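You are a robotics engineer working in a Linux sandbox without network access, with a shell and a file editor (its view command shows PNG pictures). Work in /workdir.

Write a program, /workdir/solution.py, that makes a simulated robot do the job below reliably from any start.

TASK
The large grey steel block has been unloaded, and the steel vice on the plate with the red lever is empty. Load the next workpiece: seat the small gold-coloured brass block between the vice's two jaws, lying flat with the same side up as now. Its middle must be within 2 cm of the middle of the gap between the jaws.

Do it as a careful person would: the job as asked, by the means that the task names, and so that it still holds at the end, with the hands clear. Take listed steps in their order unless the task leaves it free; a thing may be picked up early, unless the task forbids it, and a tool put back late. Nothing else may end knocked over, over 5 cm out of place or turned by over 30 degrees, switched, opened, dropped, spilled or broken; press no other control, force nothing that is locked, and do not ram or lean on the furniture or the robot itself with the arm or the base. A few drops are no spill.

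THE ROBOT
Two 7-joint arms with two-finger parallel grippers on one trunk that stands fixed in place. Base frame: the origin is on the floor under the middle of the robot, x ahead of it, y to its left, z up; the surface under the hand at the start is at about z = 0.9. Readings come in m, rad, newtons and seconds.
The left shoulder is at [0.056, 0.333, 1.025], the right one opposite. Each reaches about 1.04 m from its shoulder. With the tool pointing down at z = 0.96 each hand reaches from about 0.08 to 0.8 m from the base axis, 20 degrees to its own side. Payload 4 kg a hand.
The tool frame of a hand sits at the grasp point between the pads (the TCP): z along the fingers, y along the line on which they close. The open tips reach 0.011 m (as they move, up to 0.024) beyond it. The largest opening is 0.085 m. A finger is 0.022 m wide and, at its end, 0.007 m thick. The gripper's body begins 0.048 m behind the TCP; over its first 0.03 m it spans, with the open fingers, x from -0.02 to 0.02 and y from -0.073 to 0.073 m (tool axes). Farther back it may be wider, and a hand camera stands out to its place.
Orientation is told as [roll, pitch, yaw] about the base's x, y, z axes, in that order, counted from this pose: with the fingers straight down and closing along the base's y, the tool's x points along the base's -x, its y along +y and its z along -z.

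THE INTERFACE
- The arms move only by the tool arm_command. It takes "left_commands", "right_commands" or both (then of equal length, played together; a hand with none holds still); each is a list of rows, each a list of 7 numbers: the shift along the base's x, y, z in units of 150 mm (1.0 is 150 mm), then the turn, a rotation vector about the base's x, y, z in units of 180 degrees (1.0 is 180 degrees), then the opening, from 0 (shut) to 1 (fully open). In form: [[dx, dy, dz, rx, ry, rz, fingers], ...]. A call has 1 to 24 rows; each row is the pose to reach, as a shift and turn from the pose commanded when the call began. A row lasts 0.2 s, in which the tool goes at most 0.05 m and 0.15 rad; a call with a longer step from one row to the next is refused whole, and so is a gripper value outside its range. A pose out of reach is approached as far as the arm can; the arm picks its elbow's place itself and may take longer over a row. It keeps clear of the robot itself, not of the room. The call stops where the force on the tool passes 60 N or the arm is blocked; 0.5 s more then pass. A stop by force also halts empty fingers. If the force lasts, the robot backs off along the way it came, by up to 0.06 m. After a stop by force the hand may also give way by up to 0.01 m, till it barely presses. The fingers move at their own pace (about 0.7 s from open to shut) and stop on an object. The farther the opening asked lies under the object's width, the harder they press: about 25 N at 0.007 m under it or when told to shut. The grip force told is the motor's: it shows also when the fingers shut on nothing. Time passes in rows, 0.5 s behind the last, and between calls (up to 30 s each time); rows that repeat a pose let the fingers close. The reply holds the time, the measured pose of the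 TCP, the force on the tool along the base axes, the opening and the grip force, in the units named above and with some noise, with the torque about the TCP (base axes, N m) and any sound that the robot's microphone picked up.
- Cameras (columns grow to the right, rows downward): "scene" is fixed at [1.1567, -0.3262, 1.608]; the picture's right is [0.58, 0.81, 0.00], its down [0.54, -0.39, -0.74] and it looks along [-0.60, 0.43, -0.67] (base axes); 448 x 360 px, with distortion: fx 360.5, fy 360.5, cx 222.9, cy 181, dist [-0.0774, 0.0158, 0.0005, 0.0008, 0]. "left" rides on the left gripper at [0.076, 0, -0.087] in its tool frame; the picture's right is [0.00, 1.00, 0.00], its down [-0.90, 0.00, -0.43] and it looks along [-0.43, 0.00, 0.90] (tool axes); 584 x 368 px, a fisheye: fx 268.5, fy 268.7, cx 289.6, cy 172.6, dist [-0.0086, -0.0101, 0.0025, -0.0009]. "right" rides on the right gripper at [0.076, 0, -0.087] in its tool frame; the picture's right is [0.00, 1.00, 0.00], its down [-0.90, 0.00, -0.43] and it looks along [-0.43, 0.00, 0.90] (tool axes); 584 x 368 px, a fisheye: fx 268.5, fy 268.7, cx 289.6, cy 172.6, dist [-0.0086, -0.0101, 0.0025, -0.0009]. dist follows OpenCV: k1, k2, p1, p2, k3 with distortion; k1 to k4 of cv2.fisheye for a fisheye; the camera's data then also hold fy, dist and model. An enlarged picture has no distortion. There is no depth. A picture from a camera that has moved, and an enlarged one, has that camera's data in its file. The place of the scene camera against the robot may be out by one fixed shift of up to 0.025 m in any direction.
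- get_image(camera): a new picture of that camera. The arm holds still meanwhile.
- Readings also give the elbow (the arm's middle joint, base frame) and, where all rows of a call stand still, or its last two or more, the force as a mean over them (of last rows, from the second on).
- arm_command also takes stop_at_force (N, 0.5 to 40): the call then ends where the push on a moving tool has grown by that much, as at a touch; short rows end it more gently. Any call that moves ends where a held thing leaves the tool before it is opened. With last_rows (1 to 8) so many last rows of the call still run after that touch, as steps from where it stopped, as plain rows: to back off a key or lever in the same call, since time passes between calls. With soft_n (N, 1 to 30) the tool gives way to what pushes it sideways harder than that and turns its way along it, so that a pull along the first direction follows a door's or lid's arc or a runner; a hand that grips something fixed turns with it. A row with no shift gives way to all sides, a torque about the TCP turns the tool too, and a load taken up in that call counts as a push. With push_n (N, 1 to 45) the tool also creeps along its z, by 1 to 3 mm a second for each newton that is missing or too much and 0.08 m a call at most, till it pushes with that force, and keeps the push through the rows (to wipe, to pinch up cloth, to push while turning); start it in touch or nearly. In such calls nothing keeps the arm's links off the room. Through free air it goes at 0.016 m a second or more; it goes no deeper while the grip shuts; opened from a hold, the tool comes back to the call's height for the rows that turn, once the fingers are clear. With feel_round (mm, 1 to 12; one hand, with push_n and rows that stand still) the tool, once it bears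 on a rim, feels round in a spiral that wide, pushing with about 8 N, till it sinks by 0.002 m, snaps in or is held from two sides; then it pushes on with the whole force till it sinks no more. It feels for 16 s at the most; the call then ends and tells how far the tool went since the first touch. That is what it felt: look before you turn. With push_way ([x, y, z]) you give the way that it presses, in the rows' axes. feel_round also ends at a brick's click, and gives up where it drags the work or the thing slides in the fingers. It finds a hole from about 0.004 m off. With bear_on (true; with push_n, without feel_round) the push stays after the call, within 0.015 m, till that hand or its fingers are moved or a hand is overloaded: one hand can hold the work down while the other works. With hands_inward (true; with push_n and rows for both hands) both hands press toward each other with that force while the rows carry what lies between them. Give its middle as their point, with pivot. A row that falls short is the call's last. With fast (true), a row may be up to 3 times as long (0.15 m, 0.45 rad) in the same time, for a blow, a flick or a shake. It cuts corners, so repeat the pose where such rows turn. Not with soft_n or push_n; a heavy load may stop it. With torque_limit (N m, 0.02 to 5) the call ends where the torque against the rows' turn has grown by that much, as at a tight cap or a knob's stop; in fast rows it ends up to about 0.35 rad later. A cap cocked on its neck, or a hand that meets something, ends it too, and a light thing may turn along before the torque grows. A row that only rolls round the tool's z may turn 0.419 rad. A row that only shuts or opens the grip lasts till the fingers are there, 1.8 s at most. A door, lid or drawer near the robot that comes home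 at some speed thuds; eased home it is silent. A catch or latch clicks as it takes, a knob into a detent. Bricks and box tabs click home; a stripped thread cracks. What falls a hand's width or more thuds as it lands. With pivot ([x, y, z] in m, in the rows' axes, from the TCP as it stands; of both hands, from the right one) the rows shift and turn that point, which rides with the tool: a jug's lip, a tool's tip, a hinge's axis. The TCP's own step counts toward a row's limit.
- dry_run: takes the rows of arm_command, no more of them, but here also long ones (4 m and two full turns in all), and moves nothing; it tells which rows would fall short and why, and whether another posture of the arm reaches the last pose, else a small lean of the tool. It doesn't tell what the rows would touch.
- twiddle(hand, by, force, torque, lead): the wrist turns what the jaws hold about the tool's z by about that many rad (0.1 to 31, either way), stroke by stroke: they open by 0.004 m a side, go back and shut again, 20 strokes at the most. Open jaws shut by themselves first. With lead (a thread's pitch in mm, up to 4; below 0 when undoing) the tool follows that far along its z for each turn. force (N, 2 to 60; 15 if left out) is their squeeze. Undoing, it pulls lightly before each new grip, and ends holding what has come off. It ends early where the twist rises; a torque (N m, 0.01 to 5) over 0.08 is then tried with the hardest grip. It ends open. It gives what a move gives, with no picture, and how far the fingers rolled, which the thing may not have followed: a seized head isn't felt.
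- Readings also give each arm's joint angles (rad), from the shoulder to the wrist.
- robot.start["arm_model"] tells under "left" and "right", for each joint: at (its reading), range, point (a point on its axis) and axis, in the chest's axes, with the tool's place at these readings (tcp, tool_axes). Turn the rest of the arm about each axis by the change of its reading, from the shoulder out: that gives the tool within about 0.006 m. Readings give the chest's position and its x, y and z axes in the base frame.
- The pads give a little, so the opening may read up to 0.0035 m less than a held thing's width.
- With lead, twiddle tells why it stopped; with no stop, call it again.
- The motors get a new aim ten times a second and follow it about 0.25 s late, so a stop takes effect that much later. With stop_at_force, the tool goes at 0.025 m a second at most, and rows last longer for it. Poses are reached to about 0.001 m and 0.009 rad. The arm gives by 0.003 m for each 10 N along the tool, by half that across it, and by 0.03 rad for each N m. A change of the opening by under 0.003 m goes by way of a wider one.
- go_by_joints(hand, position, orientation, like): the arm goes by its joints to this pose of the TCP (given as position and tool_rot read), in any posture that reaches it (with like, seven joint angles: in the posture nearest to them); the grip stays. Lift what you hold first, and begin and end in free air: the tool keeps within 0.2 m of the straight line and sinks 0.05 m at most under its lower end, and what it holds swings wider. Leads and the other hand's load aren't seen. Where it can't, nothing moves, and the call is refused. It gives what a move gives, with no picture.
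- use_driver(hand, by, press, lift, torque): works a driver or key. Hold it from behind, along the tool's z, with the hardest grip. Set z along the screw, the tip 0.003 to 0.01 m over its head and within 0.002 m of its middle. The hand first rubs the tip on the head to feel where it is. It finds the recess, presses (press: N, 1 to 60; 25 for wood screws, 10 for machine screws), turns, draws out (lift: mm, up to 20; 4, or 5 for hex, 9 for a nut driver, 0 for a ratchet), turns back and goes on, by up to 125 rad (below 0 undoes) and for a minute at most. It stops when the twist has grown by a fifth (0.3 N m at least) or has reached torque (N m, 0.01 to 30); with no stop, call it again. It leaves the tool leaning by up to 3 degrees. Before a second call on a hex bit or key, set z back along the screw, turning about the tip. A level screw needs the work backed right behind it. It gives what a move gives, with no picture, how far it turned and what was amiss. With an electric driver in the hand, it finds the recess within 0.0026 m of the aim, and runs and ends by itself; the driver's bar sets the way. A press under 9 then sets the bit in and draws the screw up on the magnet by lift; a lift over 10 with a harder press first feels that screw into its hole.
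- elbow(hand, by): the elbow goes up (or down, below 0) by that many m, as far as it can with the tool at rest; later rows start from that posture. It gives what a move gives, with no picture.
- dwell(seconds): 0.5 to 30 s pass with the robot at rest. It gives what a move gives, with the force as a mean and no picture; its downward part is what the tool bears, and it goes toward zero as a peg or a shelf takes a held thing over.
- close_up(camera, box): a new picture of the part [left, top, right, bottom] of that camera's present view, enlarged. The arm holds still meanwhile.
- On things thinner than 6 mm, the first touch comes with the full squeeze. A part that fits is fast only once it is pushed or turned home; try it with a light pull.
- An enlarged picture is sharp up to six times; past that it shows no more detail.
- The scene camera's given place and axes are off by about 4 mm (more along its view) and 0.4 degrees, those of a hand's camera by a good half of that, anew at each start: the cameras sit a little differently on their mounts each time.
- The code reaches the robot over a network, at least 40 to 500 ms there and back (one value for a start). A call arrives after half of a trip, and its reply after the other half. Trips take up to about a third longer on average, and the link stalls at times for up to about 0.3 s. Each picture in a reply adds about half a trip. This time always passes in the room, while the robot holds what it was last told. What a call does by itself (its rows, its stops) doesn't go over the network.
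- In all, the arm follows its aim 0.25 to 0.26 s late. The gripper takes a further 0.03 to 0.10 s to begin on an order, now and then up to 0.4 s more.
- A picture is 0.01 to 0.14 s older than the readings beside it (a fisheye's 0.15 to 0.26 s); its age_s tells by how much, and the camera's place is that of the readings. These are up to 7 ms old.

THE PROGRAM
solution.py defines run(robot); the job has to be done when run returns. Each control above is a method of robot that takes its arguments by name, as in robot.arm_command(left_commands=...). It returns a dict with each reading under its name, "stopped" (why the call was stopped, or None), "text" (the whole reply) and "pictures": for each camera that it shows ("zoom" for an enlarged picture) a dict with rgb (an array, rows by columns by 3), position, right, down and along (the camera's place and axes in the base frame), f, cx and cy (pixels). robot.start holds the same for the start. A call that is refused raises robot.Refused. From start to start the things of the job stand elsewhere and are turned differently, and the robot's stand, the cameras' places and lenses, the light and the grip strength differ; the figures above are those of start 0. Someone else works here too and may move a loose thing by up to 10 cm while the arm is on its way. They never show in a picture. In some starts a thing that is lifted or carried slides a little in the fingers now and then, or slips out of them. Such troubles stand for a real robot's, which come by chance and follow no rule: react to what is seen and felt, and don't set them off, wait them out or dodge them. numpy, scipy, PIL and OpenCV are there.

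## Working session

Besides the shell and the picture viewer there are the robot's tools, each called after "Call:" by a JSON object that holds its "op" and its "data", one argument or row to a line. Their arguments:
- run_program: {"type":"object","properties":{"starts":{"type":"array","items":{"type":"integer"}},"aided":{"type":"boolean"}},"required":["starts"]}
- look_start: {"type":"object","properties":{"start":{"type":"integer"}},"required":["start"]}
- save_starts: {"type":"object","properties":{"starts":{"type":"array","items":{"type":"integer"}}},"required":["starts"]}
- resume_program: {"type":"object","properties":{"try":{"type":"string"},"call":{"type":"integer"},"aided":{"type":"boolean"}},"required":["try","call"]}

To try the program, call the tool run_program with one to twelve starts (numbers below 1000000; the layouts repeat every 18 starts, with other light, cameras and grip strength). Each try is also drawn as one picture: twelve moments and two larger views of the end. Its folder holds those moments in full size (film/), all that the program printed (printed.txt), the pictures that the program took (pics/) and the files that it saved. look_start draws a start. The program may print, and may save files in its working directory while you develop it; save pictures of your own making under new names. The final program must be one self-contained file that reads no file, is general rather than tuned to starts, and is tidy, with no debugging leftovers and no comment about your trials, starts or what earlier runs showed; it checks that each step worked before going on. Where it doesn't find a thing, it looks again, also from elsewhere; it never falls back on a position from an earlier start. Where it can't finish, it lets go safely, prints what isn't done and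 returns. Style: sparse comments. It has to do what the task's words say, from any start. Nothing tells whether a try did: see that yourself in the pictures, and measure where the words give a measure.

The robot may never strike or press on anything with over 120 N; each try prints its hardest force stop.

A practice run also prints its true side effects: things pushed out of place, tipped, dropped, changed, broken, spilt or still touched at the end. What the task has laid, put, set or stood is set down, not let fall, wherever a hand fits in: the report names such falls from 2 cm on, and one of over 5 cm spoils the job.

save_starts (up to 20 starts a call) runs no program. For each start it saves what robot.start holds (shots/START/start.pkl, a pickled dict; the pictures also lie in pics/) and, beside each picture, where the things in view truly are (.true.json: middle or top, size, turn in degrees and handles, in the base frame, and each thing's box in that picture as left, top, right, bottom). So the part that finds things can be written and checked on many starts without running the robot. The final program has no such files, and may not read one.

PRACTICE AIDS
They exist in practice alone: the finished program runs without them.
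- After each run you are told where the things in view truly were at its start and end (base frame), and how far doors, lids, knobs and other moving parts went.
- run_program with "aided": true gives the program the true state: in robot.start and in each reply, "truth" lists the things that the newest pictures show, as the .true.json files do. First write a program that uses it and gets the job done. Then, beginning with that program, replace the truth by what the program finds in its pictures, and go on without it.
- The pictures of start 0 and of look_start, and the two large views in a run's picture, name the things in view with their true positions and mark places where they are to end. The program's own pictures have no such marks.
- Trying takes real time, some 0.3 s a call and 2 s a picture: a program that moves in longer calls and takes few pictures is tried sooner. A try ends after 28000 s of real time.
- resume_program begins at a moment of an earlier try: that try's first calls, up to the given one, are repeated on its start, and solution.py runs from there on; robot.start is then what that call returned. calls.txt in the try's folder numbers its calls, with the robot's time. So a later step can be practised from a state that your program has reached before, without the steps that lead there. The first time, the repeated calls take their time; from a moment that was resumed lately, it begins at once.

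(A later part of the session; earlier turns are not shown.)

```bash
cd /workdir/dev; wc -l final.py; sed -n 1,460p final.py
```

```text
874 final.py
"""Seats the brass block on the ledges of the vice's two jaws.

A pose of the hand is [x, y, z, azimuth, tilt]: the fingers close level, and lean from straight down
toward the azimuth. A place of a thing is [x, y, z, yaw, pitch, roll].
"""
import itertools
from collections import namedtuple

import cv2
import numpy as np
from scipy.optimize import minimize
from scipy.spatial.transform import Rotation

UP = np.array([0.0, 0.0, 1.0])
BENCH = 0.9
LEDGE = BENCH + 0.112
BRASS = np.array([0.060, 0.050, 0.030])
STEEL = np.array([0.178, 0.065, 0.166])

OPEN = 0.085
SPARE = 0.024
HOVER = 0.06
CARRY = 0.018
GLIDE = 0.0065
NOSE_UP = np.radians(1.5)
FLAT, ON_SIDE, ON_END, UPSIDE_DOWN = np.radians([[0, 0], [0, 90], [90, 0], [0, 180]])
SKEW = np.radians(1.8)  # Turned this little, a block that fits between the teeth bears on both ledges.

CELL = 0.003
GRID = np.pad(np.moveaxis(np.mgrid[0.1:1.25:CELL, -0.7:0.7:CELL], 0, -1), ((0, 0), (0, 0), (0, 1)))

Fit = namedtuple('Fit', 'score place')
Box = namedtuple('Box', 'x y yaw length width top')
Plan = namedtuple('Plan', 'cost pick put width')
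NOTHING = Fit(0.0, None)


class Unfinished(Exception):
    pass


# Geometry

def mm(*values):
    return np.array(values) / 1000


def wrap(angle):
    return (angle + np.pi) % (2 * np.pi) - np.pi


def heading(angle):
    angle = np.asarray(angle, float)
    return np.stack([np.cos(angle), np.sin(angle), np.zeros_like(angle)], -1)


def frame(places):
    return Rotation.from_euler('ZYX', np.asarray(places)[..., 3:]).as_matrix()


def placed(points, place):
    return place[:3] + points @ frame(place).T


def tool_axes(azimuth, tilt):
    ahead, tilt = heading(azimuth), np.asarray(tilt, float)[..., None]
    z = np.sin(tilt) * ahead - np.cos(tilt) * UP
    x = np.cos(tilt) * ahead + np.sin(tilt) * UP
    return np.stack([x, np.cross(z, x), z], -1)


def lowest_grip(tilt):
    return 0.021 * np.cos(tilt) + 0.011 * np.abs(np.sin(tilt)) + 0.003


def raised(pose, by):
    return pose + [0, 0, by, 0, 0]


def line(start, end, turn=(0.0, 1.0), count=12):
    share = np.linspace(0, 1, count)[:, None]
    turned = np.clip((share - turn[0]) / (turn[1] - turn[0]), 0, 1)
    return start + (end - start) * np.hstack([share] * 3 + [turned] * 2)


def ramp(value, good, bad):
    return np.maximum(0.0, (value - good) / (bad - good)) ** 2


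def every_yaw(point, count, span=2 * np.pi, stance=FLAT):
    return np.array([[*point, yaw, *stance] for yaw in np.linspace(0, span, count, endpoint=False)])


def extent(stance):
    """Length, width and height of the brass block at that pitch and roll."""
    return np.abs(frame([0, 0, 0, 0, *stance]).round()) @ BRASS


def best_of(fits):
    return max(fits, key=lambda fit: fit.score, default=NOTHING)


# Shapes of the things

class Shape:
    """Points along a thing's edges, with the normals of the two faces that meet there."""

    def __init__(self, edges, spacing, brightness=1.0, yellowness=1.0):
        self.weights = np.float32([brightness, yellowness] * 2)
        rows = []
        for start, end, *faces in np.array(edges, float):
            length = np.linalg.norm(end - start)
            count = max(2, round(length / spacing))
            rows += [[start + (end - start) * (k + 0.5) / count, (end - start) / length, *faces] for k in range(count)]
        rows = np.array(rows)
        self.points, self.tangents, self.faces = rows[:, 0], rows[:, 1], rows[:, 2:]


def box_edges(size, centre=(0, 0, 0), top_only=False):
    edges = []
    for along, first, second in np.eye(3)[[[0, 1, 2], [1, 0, 2], [2, 0, 1]]]:
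        for one, two in itertools.product((first, -first), (second, -second)):
            middle = centre + (one + two) * size / 2
            if two[2] > 0 or not top_only:
                edges.append([middle - along * size / 2, middle + along * size / 2, one, two])
    return edges


def gap_edges():
    """The ledges, the far jaw's face and the slot in the bed, as seen over the near jaw."""
    half = [(mm(28.4, 0, 0), mm(28.4, 62.5, 0)), (mm(-28.4, 24, 0), mm(-28.4, 55, 0)),
            (mm(28.4, 24, -27), mm(28.4, 60, -27)), (mm(-10, 21.5, -27), mm(25, 21.5, -27)),
            (mm(28.4, 62.5, -1), mm(28.4, 62.5, -26)), (mm(28.4, 62.5, -2), mm(28.4, 62.5, -25))]
    return [[start * side, end * side, UP, UP] for start, end in half for side in ([1, 1, 1], [1, -1, 1])]


def gripper_outline(gap):
    half = gap / 2
    sections = [(0.012, (half, half + 0.008), 0.016), (0.013, (half, half + 0.024), -0.028),
                (0.02, (0.012, half / 2 + 0.054), -0.06), (0.02, (half / 2 + 0.054,), -0.085)]
    finger = np.array([[side * x, y, z] for x, ys, z in sections for y in ys for side in (1, -1)])
    body = np.array(list(itertools.product((0.012, -0.03), (0.03, -0.03), (-0.048, -0.085))))
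    return [finger, finger * [1, -1, 1], body]


# The vice's frame has its origin midway between the ledges, with x across the gap.
LEVER = mm(-41, -170, -88)
VICE_HULL = [(mm(0, 0, 3), 0.10, 0.125), (mm(0, 0, -20), 0.18, 0.125),
             (mm(13, 20, -82), 0.18, 0.21), (mm(-20, -140, -55), 0.08, 0.14)]
VICE_EDGES = Shape(box_edges(mm(15, 125, 27), mm(35.9, 0, -13.5)) + box_edges(mm(15, 125, 27), mm(-35.9, 0, -13.5))
                   + box_edges(mm(140, 125, 50), mm(0, 0, -52)) + box_edges(mm(174, 206, 20), mm(13, 20, -92))
                   + box_edges(mm(57, 43, 0), mm(0, 0, -27), top_only=True), 0.014)
GAP_EDGES = Shape(gap_edges(), 0.004)
STEEL_EDGES = Shape(box_edges(STEEL), 0.02)
BRASS_EDGES = Shape(box_edges(BRASS), 0.006)
BRASS_RIM = Shape(box_edges(mm(60, 49.5, 30), top_only=True), 0.004, brightness=0.0, yellowness=1.5)
BRASS_CORE = np.mgrid[-0.4:0.4:5j, -0.4:0.4:5j, -0.4:0.4:4j].reshape(3, 10, 10).T * BRASS


# Seeing

class View:
    def __init__(self, picture, shift=0.0):
        self.picture = picture
        self.origin = np.array(picture['position'], float) + shift
        self.axes = np.array([picture[key] for key in ('right', 'down', 'along')], float)
        rgb = picture['rgb'].astype(np.float32)
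        lit = rgb[(rgb.min(2) > 25) & (rgb.max(2) < 240)]
        self.rgb = rgb / np.median(lit / lit.mean(1, keepdims=True), axis=0)
        self.glare = cv2.blur(rgb[..., 1], (3, 3)) > max(215, rgb[..., 1].max() - 10)
        self.clear = np.pad(np.ones(np.subtract(rgb.shape[:2], 4), np.float32), 2)
        if picture.get('model') == 'fisheye':
            rows, columns = np.indices(self.clear.shape)
            self.clear[np.hypot(columns - picture['cx'], rows - picture['cy']) > 1.02 * picture['f']] = 0
        self.slopes = {}

    def project(self, points):
        picture = self.picture
        x, y, z = np.moveaxis((points - self.origin) @ self.axes.T, -1, 0)
        k = picture.get('dist')
        if picture.get('model') == 'fisheye':
            radius = np.hypot(x, y) + 1e-9
            angle = np.minimum(np.arctan2(radius, z), 1.5)
            scale = angle * np.polyval([*k[::-1], 1], angle ** 2) / radius
        else:
            scale = 1 / np.maximum(z, 1e-3)
            if k is not None:
                scale = scale * np.polyval([k[4], k[1], k[0], 1], np.minimum((x ** 2 + y ** 2) * scale ** 2, 1))
        return np.stack([picture['cx'] + picture['f'] * scale * x,
                         picture['cy'] + picture.get('fy', picture['f']) * scale * y], -1).astype(np.float32)

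    def sample(self, image, points):
        return cv2.remap(image.astype(np.float32), self.project(points), None, cv2.INTER_LINEAR)

    def hide(self, points):
        cv2.fillConvexPoly(self.clear, cv2.convexHull(self.project(points).astype(np.int32)), 0)

    def slope(self, blur):
        """Gradients of brightness and of yellowness, as a share of the brightness round about."""
        if blur not in self.slopes:
            grey = self.rgb.mean(2)
            image = cv2.GaussianBlur(np.dstack([grey, self.rgb[..., 0] - self.rgb[..., 2]]), (0, 0), blur)
            scale = blur / 8 / (cv2.GaussianBlur(grey, (0, 0), 4 + 2 * blur) + 30)
            self.slopes[blur] = np.dstack([cv2.Sobel(image, -1, 1, 0), cv2.Sobel(image, -1, 0, 1)]) * scale[..., None]
        return self.slopes[blur]

    def match(self, shape, places, blur):
        """How well the shape's visible edges lie on the picture's, from 0 to 1, for each place."""
        axes = frame(places).transpose(0, 2, 1)
        points = shape.points @ axes + places[:, None, :3]
        pixels = self.project(points)
        way = self.project(points + 0.001 * shape.tangents @ axes) - pixels
        x, y = np.split(way / (np.linalg.norm(way, axis=-1, keepdims=True) + 1e-9), 2, -1)
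        dx, dy = np.split(cv2.remap(self.slope(blur), pixels, None, cv2.INTER_CUBIC) * shape.weights, 2, -1)
        edge = np.maximum(0, np.linalg.norm(dx * y - dy * x, axis=-1) - np.linalg.norm(dx * x + dy * y, axis=-1))
        eye = np.einsum('mij,mj->mi', axes, self.origin - places[:, :3])
        facing = np.einsum('mj,nfj->mnf', eye, shape.faces) - np.einsum('nj,nfj->nf', shape.points, shape.faces)
        seen = (facing.max(-1) > 0) * cv2.remap(self.clear, pixels, None, cv2.INTER_LINEAR)
        return (seen * edge / (edge + 0.06)).sum(1) / np.maximum(seen.sum(1), 0.4 * len(shape.points))

    def shortlist(self, shape, places, blur, count):
        scores = [self.match(shape, part, blur) for part in np.array_split(places, len(places) // 2000 + 1)]
        return places[np.argsort(-np.concatenate(scores))[:count]]

    def fit(self, shape, places, spread, coarse):
        """Searches round the given places and polishes on ever sharper pictures; coarse is the first blur, in m."""
        places, free = np.atleast_2d(places), np.diag(spread)[np.nonzero(spread)]
        free[:, :3] = free[:, :3] @ frame(places[0] * [1, 1, 1, 1, 0, 0]).T
        pixels = coarse * self.picture['f'] / np.linalg.norm(places[:, :3].mean(0) - self.origin)
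        blurs = sorted({max(1.0, round(2 * share * pixels) / 2) for share in (1, 0.4, 0.13)}, reverse=True)
        scatter = np.random.default_rng(0).normal(size=(2000 // len(places), len(free))) @ free
        tries = np.vstack([places, *(places[:, None] + scatter)])
        steps = 0.02 * np.vstack([np.zeros(len(free)), np.eye(len(free)), -np.eye(len(free))])

        def loss(move, place, blur):
            scores = -100 * self.match(shape, place + (move + steps) @ free, blur)
            return scores[0], np.subtract(*np.split(scores[1:], 2)) / 0.04

        def polish(place, blur):
            result = minimize(loss, steps[0], args=(place, blur), method='L-BFGS-B', jac=True,
                              bounds=[(-2, 2)] * len(free), options={'maxfun': 40})
            return Fit(-result.fun / 100, place + result.x @ free)

        fits = []
        for blur in blurs:
            starts = [fit.place for fit in fits] + list(self.shortlist(shape, tries, blur, 2))
            fits = [polish(place, blur) for place in starts]
        return best_of(fits)

    def patches(self, mask, height):
        """Middles and areas of a mask's patches, taken to lie at that height."""
        plan = (self.sample(mask * self.clear, GRID + height * UP) > 0.5).astype(np.uint8)
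        _, _, stats, middles = cv2.connectedComponentsWithStats(cv2.dilate(plan, np.ones((3, 3))))
        return [(GRID[0, 0] + [row * CELL, column * CELL, height], area * CELL ** 2)
                for (column, row), area in zip(middles[1:], stats[1:, cv2.CC_STAT_AREA])]

    def gold(self):
        red, green, blue = cv2.split(cv2.GaussianBlur(self.rgb, (0, 0), 0.8))
        return (red - blue > 0.17 * red + 6) & (green - blue > 0.55 * (red - blue)) & (green < 1.08 * red)

    def red(self):
        red, green, blue = cv2.split(self.rgb)
        return (red > 1.6 * np.maximum(green, blue) + 12) & (green - blue < 0.25 * (red - blue))


def fit_brass(view, shape, places, spread, coarse):
    fit = view.fit(shape, places, spread, coarse)
    core = placed(BRASS_CORE, fit.place)
    golden = view.sample((view.gold() | view.glare) * view.clear, core).sum()
    return Fit(fit.score * golden / max(view.sample(view.clear, core).sum(), 30), fit.place)


def find_brass(view, stances=(FLAT, ON_SIDE, ON_END)):
    fits = []
    for stance in stances:
        height = extent(stance)[2]
        for middle, area in view.patches(view.gold(), BENCH + 0.8 * height):
            if 0.0006 < area < 0.012:
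                places = every_yaw(middle - 0.3 * height * UP, 12, np.pi, stance)
                fits.append(fit_brass(view, BRASS_EDGES, places, [0.008, 0.008, 0.002, 0.12, 0, 0], 0.003))
    return best_of(fits)


def find_vice(view):
    fits = []
    for middle, area in view.patches(view.red(), LEDGE + LEVER[2]):
        if 0.0003 < area < 0.0028:
            places = every_yaw(middle, 90)
            places[:, :3] -= frame(places) @ LEVER
            fits.append(view.fit(VICE_EDGES, places, [0.008, 0.008, 0.003, 0.04, 0, 0], 0.005))
    return best_of(fits)


def find_steel(view):
    spots = GRID[::5, ::5].reshape(-1, 3) + (BENCH + STEEL[2] / 2) * UP
    spots = spots[view.sample(view.clear, spots[:, None])[:, 0] > 0]
    places = every_yaw(np.zeros(3), 15, np.pi)[:, None] + np.pad(spots, ((0, 0), (0, 3)))
    return best_of(view.fit(STEEL_EDGES, part, [0.005, 0.005, 0.002, 0.08, 0, 0], 0.004)
                   for part in np.split(view.shortlist(STEEL_EDGES, places.reshape(-1, 6), 4.0, 32), 8))


def room_on_bench(views):
    """For each cell of the grid, how far it is to the nearest thing: the bare bench shows no edges."""
    taken = np.zeros(GRID.shape[:2], bool)
    for view in views:
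        edges = np.linalg.norm(view.slope(1.0), axis=2) * cv2.erode(view.clear, np.ones((21, 21)))
        taken |= view.sample(edges, GRID + (BENCH + 0.01) * UP) > 0.07
    return CELL * cv2.distanceTransform((~taken).astype(np.uint8), cv2.DIST_L2, 5)


# Moving

class Arm:
    def __init__(self, robot, side):
        self.robot, self.side = robot, side
        self.sign = 1 if side == 'left' else -1
        model = robot.start['arm_model'][side]
        shoulder, elbow, wrist = np.array(model['point'])[[1, 3, 5]]
        self.shoulder = shoulder + robot.start['chest position']
        self.upper, self.fore, self.hand = np.linalg.norm(
            [elbow - shoulder, wrist - elbow, model['tcp'] - wrist], axis=1)
        self.gap = OPEN
        self.read(robot.start)
        self.camera = View(robot.start['pictures'][side])
        self.camera.origin = (self.camera.origin - self.position) @ self.axes
        self.camera.axes = self.camera.axes @ self.axes
        self.camera_shift = np.zeros(3)

    def read(self, reply):
        side = self.side
        self.position = np.array(reply[side + '_position'])
        self.axes = Rotation.from_euler('xyz', reply[side + '_tool_rot']).as_matrix() * [-1, 1, -1]
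        self.elbow = np.array(reply[side + '_elbow'])
        self.width = reply[side + '_grip_width']
        azimuth = self.unwound(self.position, np.arctan2(self.axes[0, 1], -self.axes[1, 1]))
        self.pose = np.array([*self.position, azimuth, np.arctan2(self.axes[2, 0], -self.axes[2, 2])])
        return reply['stopped'] is None

    def bearing(self, point):
        away = np.asarray(point)[..., :2] - self.shoulder[:2]
        return np.arctan2(away[..., 1], away[..., 0])

    def unwound(self, point, azimuth):
        return self.bearing(point) + wrap(azimuth - self.bearing(point))

    def command(self, rows, **options):
        rows = [[*map(float, row), self.gap / OPEN] for row in rows]
        return self.read(self.robot.arm_command(**{self.side + '_commands': rows}, **options))

    def follow(self, path, step=0.035, **options):
        path = np.vstack([self.pose, path])
        moves = np.diff(path, axis=0)
        effort = np.maximum(np.linalg.norm(moves[:, :3], axis=1), 0.3 * np.linalg.norm(moves[:, 3:], axis=1))
        along = np.concatenate([[0], np.cumsum(effort + 1e-9)])
        calls = int(np.ceil(along[-1] / (18 * step)))
        count = int(np.ceil(along[-1] / calls / step))
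        pace = np.cumsum([1] if count == 1 else [0.3, 0.7] + [1] * (count - 2) + [0.7, 0.3])
        for call in range(calls):
            marks = (call + pace / pace[-1]) * along[-1] / calls
            poses = np.column_stack([np.interp(marks, along, column) for column in path.T])
            turns = Rotation.from_matrix(tool_axes(poses[:, 3], poses[:, 4]) @ self.axes.T).as_rotvec()
            rows = list(np.hstack([(poses[:, :3] - self.position) / 0.15, turns / np.pi]))
            if not self.command(rows + rows[-1:] * 2, **options) or not self.near(poses[-1]):
                return False
        return True

    def near(self, pose):
        return np.linalg.norm(self.position - pose[:3]) < 0.015 and np.abs(self.pose - pose)[3:].max() < 0.06

    def rise(self, by):
        heights = np.linspace(0, by, int(by / 0.03) + 2)[1:]
        return self.command([[0, 0, height / 0.15, 0, 0, 0] for height in heights])

    def swing_to(self, pose):
        like = [float(-self.sign * self.bearing(pose)), 0.4, 0.0, 1.3, 0.0, 1.0, 0.0]
        angles = Rotation.from_matrix(tool_axes(*pose[3:]) * [-1, 1, -1]).as_euler('xyz')
        return self.read(self.robot.go_by_joints(
            hand=self.side, position=pose[:3].tolist(), orientation=angles.tolist(), like=like))

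    def park(self):
        place = np.array([0.28, 0.54 * self.sign, 1.24])
        azimuth = self.pose[3] + self.bearing(place) - self.bearing(self.position)
        return self.follow([raised(self.pose, max(0.0, 1.2 - self.pose[2])), [*place, azimuth, 0.0]])

    def tuck_elbow(self):
        outward = self.sign * heading(self.bearing(self.position - self.hand * self.axes[:, 2]) + np.pi / 2)
        if (self.elbow - self.shoulder) @ outward > 0.03:
            self.read(self.robot.elbow(hand=self.side, by=0.1))

    def grip(self, gap):
        self.gap = min(OPEN, gap)
        self.command([np.zeros(6)])

    def holding(self):
        return self.gap == 0 and self.width > 0.02

    def look(self):
        view = View(self.robot.get_image(camera=self.side)['pictures'][self.side], self.axes @ self.camera_shift)
        for points in gripper_outline(self.width):
            view.hide(self.position + points @ self.axes.T)
        return view

    def zoom(self, points, margin):
        pixels = self.camera.project((points - self.position) @ self.axes)
        size = self.camera.clear.shape[::-1]
        half = min(np.ptp(pixels, axis=0).max() / 2 + margin, min(size) / 2)
        middle = np.clip((pixels.min(0) + pixels.max(0)) / 2, half, np.subtract(size, half))
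        box = [int(value) for value in (*(middle - half), *(middle + half))]
        return View(self.robot.close_up(camera=self.side, box=box)['pictures']['zoom'], self.axes @ self.camera_shift)


class Planner:
    """Weighs poses by the room that a row of balls along the arm has, and by how awkward they are."""

    def __init__(self, arm):
        self.arm = arm
        self.boxes = [Box(0, 0, 0, 0.1, 0.1, 2.0), Box(0.15, -0.48 * arm.sign, 0, 0.45, 0.36, 2.0)]
        self.room = np.ones(GRID.shape[:2])
        self.vice = self.tilt = None

    def set_vice(self, place):
        self.vice = place
        tilts = np.radians(np.arange(54, 70, 1.0))
        costs = [self.cost([self.at_vice(0, lift, tilt) for lift in (0, 0.02)], near_vice=True).max()
                 + 0.02 * np.degrees(tilt) for tilt in tilts]
        self.tilt = tilts[np.argmin(costs)]

    def grasp(self, point, azimuth, tilt, floor=BENCH):
        point = np.array([*point[:2], floor + lowest_grip(tilt)]) - 0.004 * np.sin(tilt) * heading(azimuth)
        return np.array([*point, self.arm.unwound(point, azimuth), tilt])

    def at_vice(self, across, lift, tilt=None):
        return self.grasp(placed(np.array([across, 0, 0]), self.vice), self.vice[3] + SKEW, tilt or self.tilt, LEDGE + lift)

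    def gate(self):
        return self.at_vice(-0.16, BENCH + CARRY - LEDGE)

    def balls(self, poses, gap):
        arm, half = self.arm, gap / 2
        hand = np.array([
            [0, half + 0.004, 0.003, 0.012], [0, -half - 0.004, 0.003, 0.012],
            [0, half + 0.012, -0.03, 0.016], [0, -half - 0.012, -0.03, 0.016],
            [0, half / 2 + 0.033, -0.063, 0.021], [0, -half / 2 - 0.033, -0.063, 0.021],
            [0, 0, -0.075, 0.028], [0, 0, -0.115, 0.042], [0.08, 0, -0.105, 0.035], [0.05, 0, -0.165, 0.045],
            [0, 0, -0.16, 0.048], [0, 0, -0.21, 0.05], [0, 0, -0.26, 0.055]])
        axes = tool_axes(poses[:, 3], poses[:, 4])
        wrist = poses[:, :3] - arm.hand * axes[:, :, 2]
        reach = np.linalg.norm(wrist - arm.shoulder, axis=1, keepdims=True)
        out = (wrist - arm.shoulder) / reach
        over = UP - out * out[:, 2:]
        over /= np.linalg.norm(over, axis=1, keepdims=True)
        along = np.clip((arm.upper ** 2 - arm.fore ** 2 + reach ** 2) / (2 * reach), 0, arm.upper)
        elbow = arm.shoulder + along * out + np.sqrt(arm.upper ** 2 - along ** 2) * over
        share = np.linspace(0, 1, 7)[:, None]
        centres = np.concatenate([
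            poses[:, None, :3] + np.einsum('nij,kj->nki', axes, hand[:, :3]),
            wrist[:, None] + share * (elbow - wrist)[:, None],
            arm.shoulder + (0.3 + 0.7 * share) * (elbow - arm.shoulder)[:, None]], 1)
        radii = np.concatenate([hand[:, 3], [0.072] * 7, [0.082] * 7])
        bend = np.arccos(np.clip(np.sum((wrist - elbow) * axes[:, :, 2], 1) / arm.fore, -1, 1))
```

```bash
cd /workdir/dev; sed -n 460,900p final.py
```

```text
        bend = np.arccos(np.clip(np.sum((wrist - elbow) * axes[:, :, 2], 1) / arm.fore, -1, 1))
        return centres, radii, reach[:, 0], bend, np.abs(poses[:, 3] - arm.bearing(wrist))

    def cost(self, poses, gap=OPEN, loaded=False, near_vice=False):
        poses = np.atleast_2d(poses)
        centres, radii, reach, bend, swing = self.balls(poses, gap)
        if loaded:
            centres = np.concatenate([centres, poses[:, None, :3] + 0.015 * UP], 1)
            radii = np.append(radii, 0.04)
        boxes = list(self.boxes)
        if self.vice is not None and not near_vice:
            for middle, length, width in VICE_HULL:
                x, y, top = placed(middle, self.vice)
                boxes.append(Box(x, y, self.vice[3], length, width, top))
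        room = np.ones(len(poses))
        for box in boxes:
            away = centres - [box.x, box.y, box.top]
            out = np.stack([np.abs(away @ heading(box.yaw)) - box.length / 2,
                            np.abs(away @ heading(box.yaw + np.pi / 2)) - box.width / 2, away[..., 2]], -1)
            room = np.minimum(room, (np.linalg.norm(np.maximum(out, 0), axis=-1) - radii).min(1))
        cells = np.clip(((centres - GRID[0, 0]) / CELL)[..., :2].astype(int), 0, np.subtract(self.room.shape, 1))
        low = np.sqrt(np.maximum(0, radii ** 2 - np.maximum(0, centres[..., 2] - BENCH - 0.045) ** 2))
        beside = np.where(low > 0, self.room[cells[..., 0], cells[..., 1]] - low, 1.0).min(1)
        return (ramp(room, 0.045, 0.008) + 0.6 * np.minimum(1.5, ramp(beside, 0.025, 0.0))
                + ramp(reach, 0.68, 0.722) + ramp(reach, 0.38, 0.29) + ramp(bend, 1.7, 2.0)
                + ramp(swing, 1.7, 2.7) + ramp(swing * np.sin(poses[:, 4]), 0.2, 1.3))

    def route(self, start, end, gap=OPEN, loaded=False):
        best = (np.inf, None)
        lifts = (0.0, 0.02, 0.045) if loaded else (0.0, 0.04, 0.08, 0.12, 0.16, 0.2)
        for lift, turn in itertools.product(lifts, ((0, 1), (0.4, 1), (0, 0.6))):
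            height = min(start[2], end[2]) + lift
            first, last = (raised(pose, max(0.0, height - pose[2])) for pose in (start, end))
            path = np.vstack([line(start, first, count=4), line(first, last, turn, 21), line(last, end, count=4)])
            costs = self.cost(path, gap, loaded)
            cost = costs.max() + 0.2 * costs.mean() + (4 if loaded else 0.5) * lift + 0.02 * (turn != (0, 1))
            if cost < best[0]:
                best = (cost, path)
        return best

    def lookouts(self, point):
        poses = [[*(point - 0.15 * tool_axes(azimuth, tilt)[:, 2]), azimuth, tilt]
                 for azimuth in self.arm.bearing(point) + np.array([0, -0.5, 0.5]) for tilt in (0.75, 0.35)]
        costs = self.cost(poses)
        return [np.array(poses[k]) for k in np.argsort(costs, kind='stable')[:3] if costs[k] < 1]

    def grasp_cost(self, grasps, width):
        grasps = np.atleast_2d(grasps)
        return np.maximum(self.cost(grasps, width + SPARE), self.cost(raised(grasps, HOVER), width + SPARE))

    def loading(self, block):
        """The leaning grasp that reaches the vice."""
        grasps = [self.grasp(block, block[3] + turn, self.tilt) for turn in (0, np.pi)]
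        costs = self.grasp_cost(grasps, BRASS[1])
        pick = grasps[np.argmin(costs)]
        way = self.cost(line(raised(pick, CARRY), self.gate()), BRASS[1], loaded=True).max()
        return Plan(max(costs.min(), way), pick, None, BRASS[1])

    def rolling(self, block):
        """The quarter turn on the spot that brings the block's own top side further up."""
        plans, size, top = [], extent(block[4:]), frame(block)[:, 2]
        for quarter, (first, last) in itertools.product(range(4), np.radians([[62, -28], [-28, 62]])):
            azimuth, width = block[3] + quarter * np.pi / 2, size[1 - quarter % 2]
            rising = np.sign(last - first) * heading(azimuth)
            if top @ rising > 0.5 or top[2] < -0.5:
                middle = block[:3] + (lowest_grip(last) - size[quarter % 2] / 2) * rising
                pick, put = (self.grasp(middle + 0.004 * np.sin(tilt) * heading(azimuth), azimuth, tilt)
                             for tilt in (first, last))
                plans.append(Plan(self.grasp_cost([pick, put], width).max(), pick, put, width))
        return min(plans, key=lambda plan: plan.cost)

    def staging_spots(self, block, yaws):
        for across, aside, yaw in itertools.product(np.arange(0.17, 0.36, 0.03), np.arange(-0.16, 0.09, 0.04), yaws):
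            point = placed(np.array([-across, aside * self.arm.sign, 0]), self.vice)
            yield np.array([*point[:2], block[2], self.vice[3] + yaw * self.arm.sign, *block[4:]])

    def plan(self, block):
        """Loads or rights the block where it lies, or else moves it to a spot where that can be done."""
        upright = frame(block)[2, 2] > 0.5
        step = self.loading if upright else self.rolling
        direct = step(block)
        if direct.cost < 0.7:
            return direct
        yaws = np.add.outer([0, np.pi], [-0.25, 0, 0.25, 0.5]).ravel() if upright else np.arange(12) * np.pi / 6
        spots, options = [(step(spot).cost, spot) for spot in self.staging_spots(block, yaws)], []
        for quarter, lean in itertools.product(range(4), np.radians([0, 12, 24, 36, 48])):
            width, turn = extent(block[4:])[1 - quarter % 2], quarter * np.pi / 2
            pick = self.grasp(block, block[3] + turn, lean)
            first = self.grasp_cost(pick, width)[0]
            puts = [self.grasp(spot, spot[3] + turn, lean) for _, spot in spots]
            for (later, _), put, second in zip(spots, puts, self.grasp_cost(puts, width)):
                total = first + second + later + 0.03 * abs(put[3] - pick[3]) + 0.1 * abs(lean - 0.4)
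                options.append((total, Plan(max(first, second, later), pick, put, width)))
        plans = [(direct.cost - 0.2, direct)]
        for total, plan in sorted(options, key=lambda option: option[0])[:40]:
            way = self.route(raised(plan.pick, CARRY), raised(plan.put, CARRY), plan.width, loaded=True)[0]
            plans.append((total + max(0.0, way - plan.cost), plan._replace(cost=max(plan.cost, way))))
        return min(plans, key=lambda option: option[0])[1]


# The job

class Job:
    def __init__(self, robot):
        self.robot = robot
        self.arm = Arm(robot, 'left')
        self.planner = Planner(self.arm)
        self.offset = self.level = None
        self.top = UP

    def do(self):
        block = self.survey()
        self.measure_vice()
        for _ in range(16):
            if block is None:
                block = self.search()
            if self.seated(block):
                return self.leave_vice()
            block = self.reseat(block) if block[2] > BENCH + 0.06 else self.fetch(block)
        raise Unfinished('it did not stay seated in any attempt')

    def travel(self, pose, gap=OPEN):
        arm = self.arm
        self.leave_vice()
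        arm.gap = min(OPEN, gap)
        for _ in range(2):
            if arm.follow(self.planner.route(arm.pose, pose, gap)[1]):
                return
            arm.rise(0.06)
            arm.tuck_elbow()
        raise Unfinished('the way of the arm is blocked')

    def over_vice(self):
        if self.planner.vice is None:
            return False
        across, aside, _ = (self.arm.position - self.planner.vice[:3]) @ frame(self.planner.vice)
        return across > -0.14 and abs(aside) < 0.06 and LEDGE < self.arm.position[2] < LEDGE + 0.075

    def leave_vice(self):
        if self.over_vice():
            self.arm.follow([raised(self.arm.pose, 0.02), self.planner.at_vice(-0.17, 0.06)])

    def scene(self):
        return View(self.robot.get_image(camera='scene')['pictures']['scene'])

    def overviews(self):
        """Looks over the bench from high up: the middle from near to far, then the sides."""
        for x, y, azimuth, tilt in ((0.36, 0.1, 0, 0.15), (0.5, 0.04, 0, 0.3), (0.63, 0.04, 0, 0.85),
                                    (0.6, 0.25, 0.4, 0.7), (0.55, -0.12, -0.7, 0.7)):
            self.travel(np.array([x, y, 1.22, azimuth, tilt]))
            yield self.arm.look()

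    def survey(self):
        arm, planner = self.arm, self.planner
        if not (Arm(self.robot, 'right').park() and arm.rise(max(0.0, 1.2 - arm.position[2]))
                and arm.swing_to(np.array([0.36, 0.1, 1.22, 0, 0.15]))):
            raise Unfinished('the arms did not get to their first poses')
        overviews = self.overviews()
        views = list(itertools.islice(overviews, 3))
        scene = self.scene()

        steel = find_steel(views[:2])
        if steel.score > 0.3:
            planner.boxes.append(Box(*steel.place[[0, 1, 3]], *STEEL[:2], BENCH + STEEL[2]))

        vices = (find_vice(view) for view in itertools.chain(views[::-1], [scene], overviews))
        vice = next((fit for fit in vices if fit.score > 0.33), NOTHING)
        if vice.place is None:
            raise Unfinished('the vice with the red lever was not found')
        planner.set_vice(vice.place)

        brass = best_of(find_brass(view, [FLAT]) for view in views)
        if brass.score < 0.42:
            brass = find_brass(scene, [FLAT])
        block = brass.place if brass.score > 0.42 else None
        if block is not None:
            for view in views:
                view.hide(placed(1.3 * BRASS_EDGES.points, block))
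        planner.room = room_on_bench(views)
        return block

    def measure_vice(self):
        """Measures the gap with the hand turned as it will be for loading, so that the camera's errors cancel."""
        arm, planner = self.arm, self.planner
        for across, lift in ((-0.10, 0.06), (-0.07, 0.08), (-0.13, 0.09)):
            self.travel(planner.at_vice(across, lift))
            if self.sight_gap([0.009, 0.009, 0.005, 0.03, 0, 0], 0.003):
                break
        else:
            raise Unfinished('the empty gap between the jaws was not seen')
        for across, lift in ((-0.01, 0.016), (-0.04, 0.028)):
            if arm.follow([planner.at_vice(across, lift)], step=0.02) and self.sight_gap([0.002] * 3 + [0.01, 0, 0], 0.001):
                return
        raise Unfinished('the gap between the jaws could not be measured')

    def sight_gap(self, spread, coarse):
        arm, vice = self.arm, self.planner.vice
        fit = arm.zoom(placed(GAP_EDGES.points, vice), 25).fit(GAP_EDGES, vice, spread, coarse)
        if fit.score < 0.55 or abs(fit.place[2] - LEDGE) > 0.015:
            return False
        # The known height of the ledges tells how far the camera sits off along its view.
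        along = arm.axes @ arm.camera.axes[2]
        shift = along * (LEDGE - fit.place[2]) / along[2]
        arm.camera_shift += shift @ arm.axes
        self.planner.vice = fit.place + [*shift, 0, 0, 0]
        return True

    def oriented(self, fit):
        """The place of a fit, turned so that the block's own top side faces the way it is thought to."""
        if fit.score < 0.42:
            return None
        place = fit.place.copy()
        if frame(place)[:, 2] @ self.top < 0:
            place[5 if frame(place)[2, 2] > 0.5 else 3] += np.pi
        self.top = frame(place)[:, 2]
        return place

    def spot(self):
        return self.oriented(find_brass(self.arm.look()))

    def spot_near(self, point):
        """Looks from where the hand is, then from other sides: a lamp's glare can hide the block."""
        block = self.spot()
        for pose in self.planner.lookouts(point):
            if block is None:
                self.travel(pose)
                block = self.spot()
        return block

    def search(self):
        for view in self.overviews():
            for fit in map(find_brass, (view, self.scene())):
                if fit.score > 0.42:
                    return self.oriented(fit)
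        raise Unfinished('the brass block was not found on the bench')

    def fetch(self, block):
        """Picks the block off the bench and takes it on. Returns its place afterwards, if that was seen."""
        arm, planner = self.arm, self.planner
        cost, pick, put, width = planner.plan(block)
        if cost > 3:
            raise Unfinished('there is no room for the hand at the brass block')
        self.travel(raised(pick, HOVER), width + SPARE)
        seen = self.spot_near(block[:3])
        if seen is None:
            return None
        turn = wrap(2 * (seen[3] - block[3])) / 2
        if np.linalg.norm(seen[:2] - block[:2]) > 0.012 or abs(turn) > 0.12 or np.any(seen[4:] != block[4:]):
            return seen
        pick = pick + [*(seen - block)[:2], 0, turn, 0]
        if np.linalg.norm(arm.position - pick[:3] - HOVER * UP) > 0.025:
            self.travel(raised(pick, HOVER), width + SPARE)
        if self.take(pick, width):
            if put is None:
                return self.load(seen)
            top = self.top @ arm.axes
            if arm.follow([raised(pick, CARRY)], step=0.015):
                arm.follow(planner.route(arm.pose, raised(put, CARRY), width, loaded=True)[1], step=0.025)
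            self.top = arm.axes @ top
        return self.put_down()

    def take(self, pick, width):
        arm = self.arm
        if not (arm.follow([raised(pick, 0.035)]) and arm.follow([pick], step=0.005, stop_at_force=6)):
            return False
        arm.grip(0)
        return abs(arm.width - width) < 0.005

    def let_go(self):
        """Sets a held block on the bench under the hand, opens the fingers and lifts them clear."""
        arm = self.arm
        if arm.holding():
            self.leave_vice()
            drop = arm.position[2] - self.planner.grasp(arm.position, *arm.pose[3:])[2]
            if drop > 0.045:
                arm.follow([raised(arm.pose, 0.04 - drop)], step=0.025)
                drop = 0.04
            arm.follow([raised(arm.pose, -drop - 0.008)], step=0.002, stop_at_force=5)
        arm.grip(arm.width + SPARE if arm.holding() else OPEN)
        if arm.position[2] < LEDGE:
            arm.rise(HOVER)

    def put_down(self):
        self.let_go()
        return self.spot_near(np.array([*self.arm.position[:2], BENCH + BRASS[2] / 2]))

    def held(self):
        arm = self.arm
        return np.array([*(arm.position + arm.axes @ self.offset), arm.pose[3], self.level - arm.pose[4], 0])

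    def hold(self, block):
        self.offset = (block[:3] - self.arm.position) @ self.arm.axes
        self.level = self.arm.pose[4] + block[4]

    def sight_hold(self):
        """Measures how the block sits in the fingers; false if it is gone or has slid too far to be seated."""
        arm, planner = self.arm, self.planner
        if not arm.holding():
            return False
        view = arm.zoom(placed(BRASS_RIM.points, self.held()), 30)
        fit = fit_brass(view, BRASS_RIM, self.held(), [0.005, 0.002, 0.012, 0.008, 0.12, 0], 0.002)
        if fit.score < 0.5:
            return False
        self.hold(fit.place)
        slid = np.linalg.norm(self.seating(0, 0)[:3] - planner.at_vice(0, 0)[:3])
        return slid < 0.013 and abs(self.level - planner.tilt) < 0.17

    def seating(self, across, lift, nose_up=0.0):
        """The pose that brings the held block to that place over the ledges."""
        vice = self.planner.vice
        middle = placed(np.array([across, 0, lift + BRASS[2] / 2]), vice)
        azimuth, tilt = self.arm.unwound(middle, vice[3] + SKEW), self.level + nose_up
        return np.array([*(middle - tool_axes(azimuth, tilt) @ self.offset), azimuth, tilt])

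    def off_seat(self, block):
        vice = self.planner.vice
        return (block[:3] - vice[:3]) @ frame(vice) - BRASS[2] / 2 * UP

    def seated(self, block):
        across, aside, lift = self.off_seat(block)
        return np.hypot(across, aside) < 0.012 and abs(lift) < 0.003 and np.hypot(*block[4:]) < 0.045

    def load(self, block):
        arm = self.arm
        self.hold(block)
        if (self.sight_hold() and arm.follow([raised(arm.pose, CARRY)], step=0.015)
                and arm.follow([self.planner.gate(), self.seating(-0.16, 0.012, NOSE_UP)], step=0.025)):
            return self.seat()
        return self.put_down()

    def seat(self):
        arm = self.arm
        aims = [0.0, 0.0012, -0.0012, 0.0]
        for _ in range(10):
            if not self.sight_hold():
                break
            if abs(self.off_seat(self.held())[0]) > 0.004:
                self.glide()
            elif self.lower(aims[0]):
                _, _, lift = self.off_seat(self.held())
                if abs(self.held()[4]) < 0.035 and (abs(lift) < 0.0015 or len(aims) == 1):
                    arm.grip(arm.width + SPARE)
                    return self.inspect_vice(self.held())
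                aims = aims[1:] or aims
                arm.follow([self.seating(aims[0], GLIDE)], step=0.005)
        if arm.holding() or not self.over_vice():
            return self.put_down()
        return self.inspect_vice(self.held())

    def glide(self):
        """Comes in just over the near jaw: at full reach the arm sags under the block, and the jaw then bears it."""
        arm = self.arm
        across = self.off_seat(self.held())[0]
        arm.tuck_elbow()
        if not arm.follow([self.seating(across, 0.012, NOSE_UP), self.seating(max(across, -0.11), 0.009, NOSE_UP)], step=0.02):
            return
        way = [self.seating(max(across, -0.08), GLIDE, NOSE_UP), self.seating(0, GLIDE, NOSE_UP)]
        if not arm.follow(way, step=0.005, stop_at_force=7) and arm.holding():
            across = self.off_seat(self.held())[0]
            if abs(across) > 0.004:
                arm.follow([self.seating(across - 0.025, 0.015, NOSE_UP)], step=0.01)

    def lower(self, aim):
        """Centres the block just over the ledges and lowers it till it touches."""
        arm = self.arm
        for _ in range(5):
            goal = self.seating(aim, 0.002)
            goal[2] = min(goal[2], arm.position[2])
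            across = self.off_seat(self.held())[0]
            if abs(across - aim) < 0.0004 and abs(goal - arm.pose)[2] < 0.0015 and abs(goal - arm.pose)[3:].max() < 0.008:
                break
            if not arm.follow([goal], step=0.005):
                return False
        arm.follow([raised(arm.pose, -0.018)], step=0.0012, stop_at_force=6)
        return self.sight_hold()

    def inspect_vice(self, guess):
        """Draws the open hand back and measures how the block lies there."""
        arm = self.arm
        arm.gap = max(arm.gap, BRASS[1] + SPARE)
        arm.follow([raised(arm.pose, 0.015)], step=0.015)
        for across, lift in ((-0.03, 0.04), (-0.07, 0.07)):
            arm.follow([self.planner.at_vice(across + min(0, self.off_seat(guess)[0]), lift)], step=0.02)
            view = arm.zoom(placed(BRASS_EDGES.points, guess), 50)
            fit = fit_brass(view, BRASS_RIM, guess, [0.006, 0.003, 0.006, 0.03, 0.25, 0.02], 0.002)
            if fit.score > 0.5:
                return fit.place
        return self.spot_near(self.planner.gate()[:3])

    def reseat(self, block):
        """Takes hold of a block that lies askew on the vice."""
        arm, planner = self.arm, self.planner
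        across, aside, lift = self.off_seat(block)
        pick = planner.grasp(block, block[3], planner.tilt, LEDGE + max(lift, -0.006))
        arm.gap = BRASS[1] + SPARE
        if self.take(pick, BRASS[1]):
            self.hold(block)
            arm.follow([raised(arm.pose, 0.008 + 0.03 * abs(block[4]))], step=0.005)
            return self.seat()
        arm.grip(OPEN)
        return self.inspect_vice(block)


def run(robot):
    job = Job(robot)
    try:
        job.do()
        print('The brass block is seated between the jaws.')
    except (Unfinished, robot.Refused) as reason:
        print(f'Not done: the brass block is not seated in the vice ({reason}).')
        try:
            job.let_go()
            job.leave_vice()
        except robot.Refused:
            print('The hand could not be moved clear.')
```

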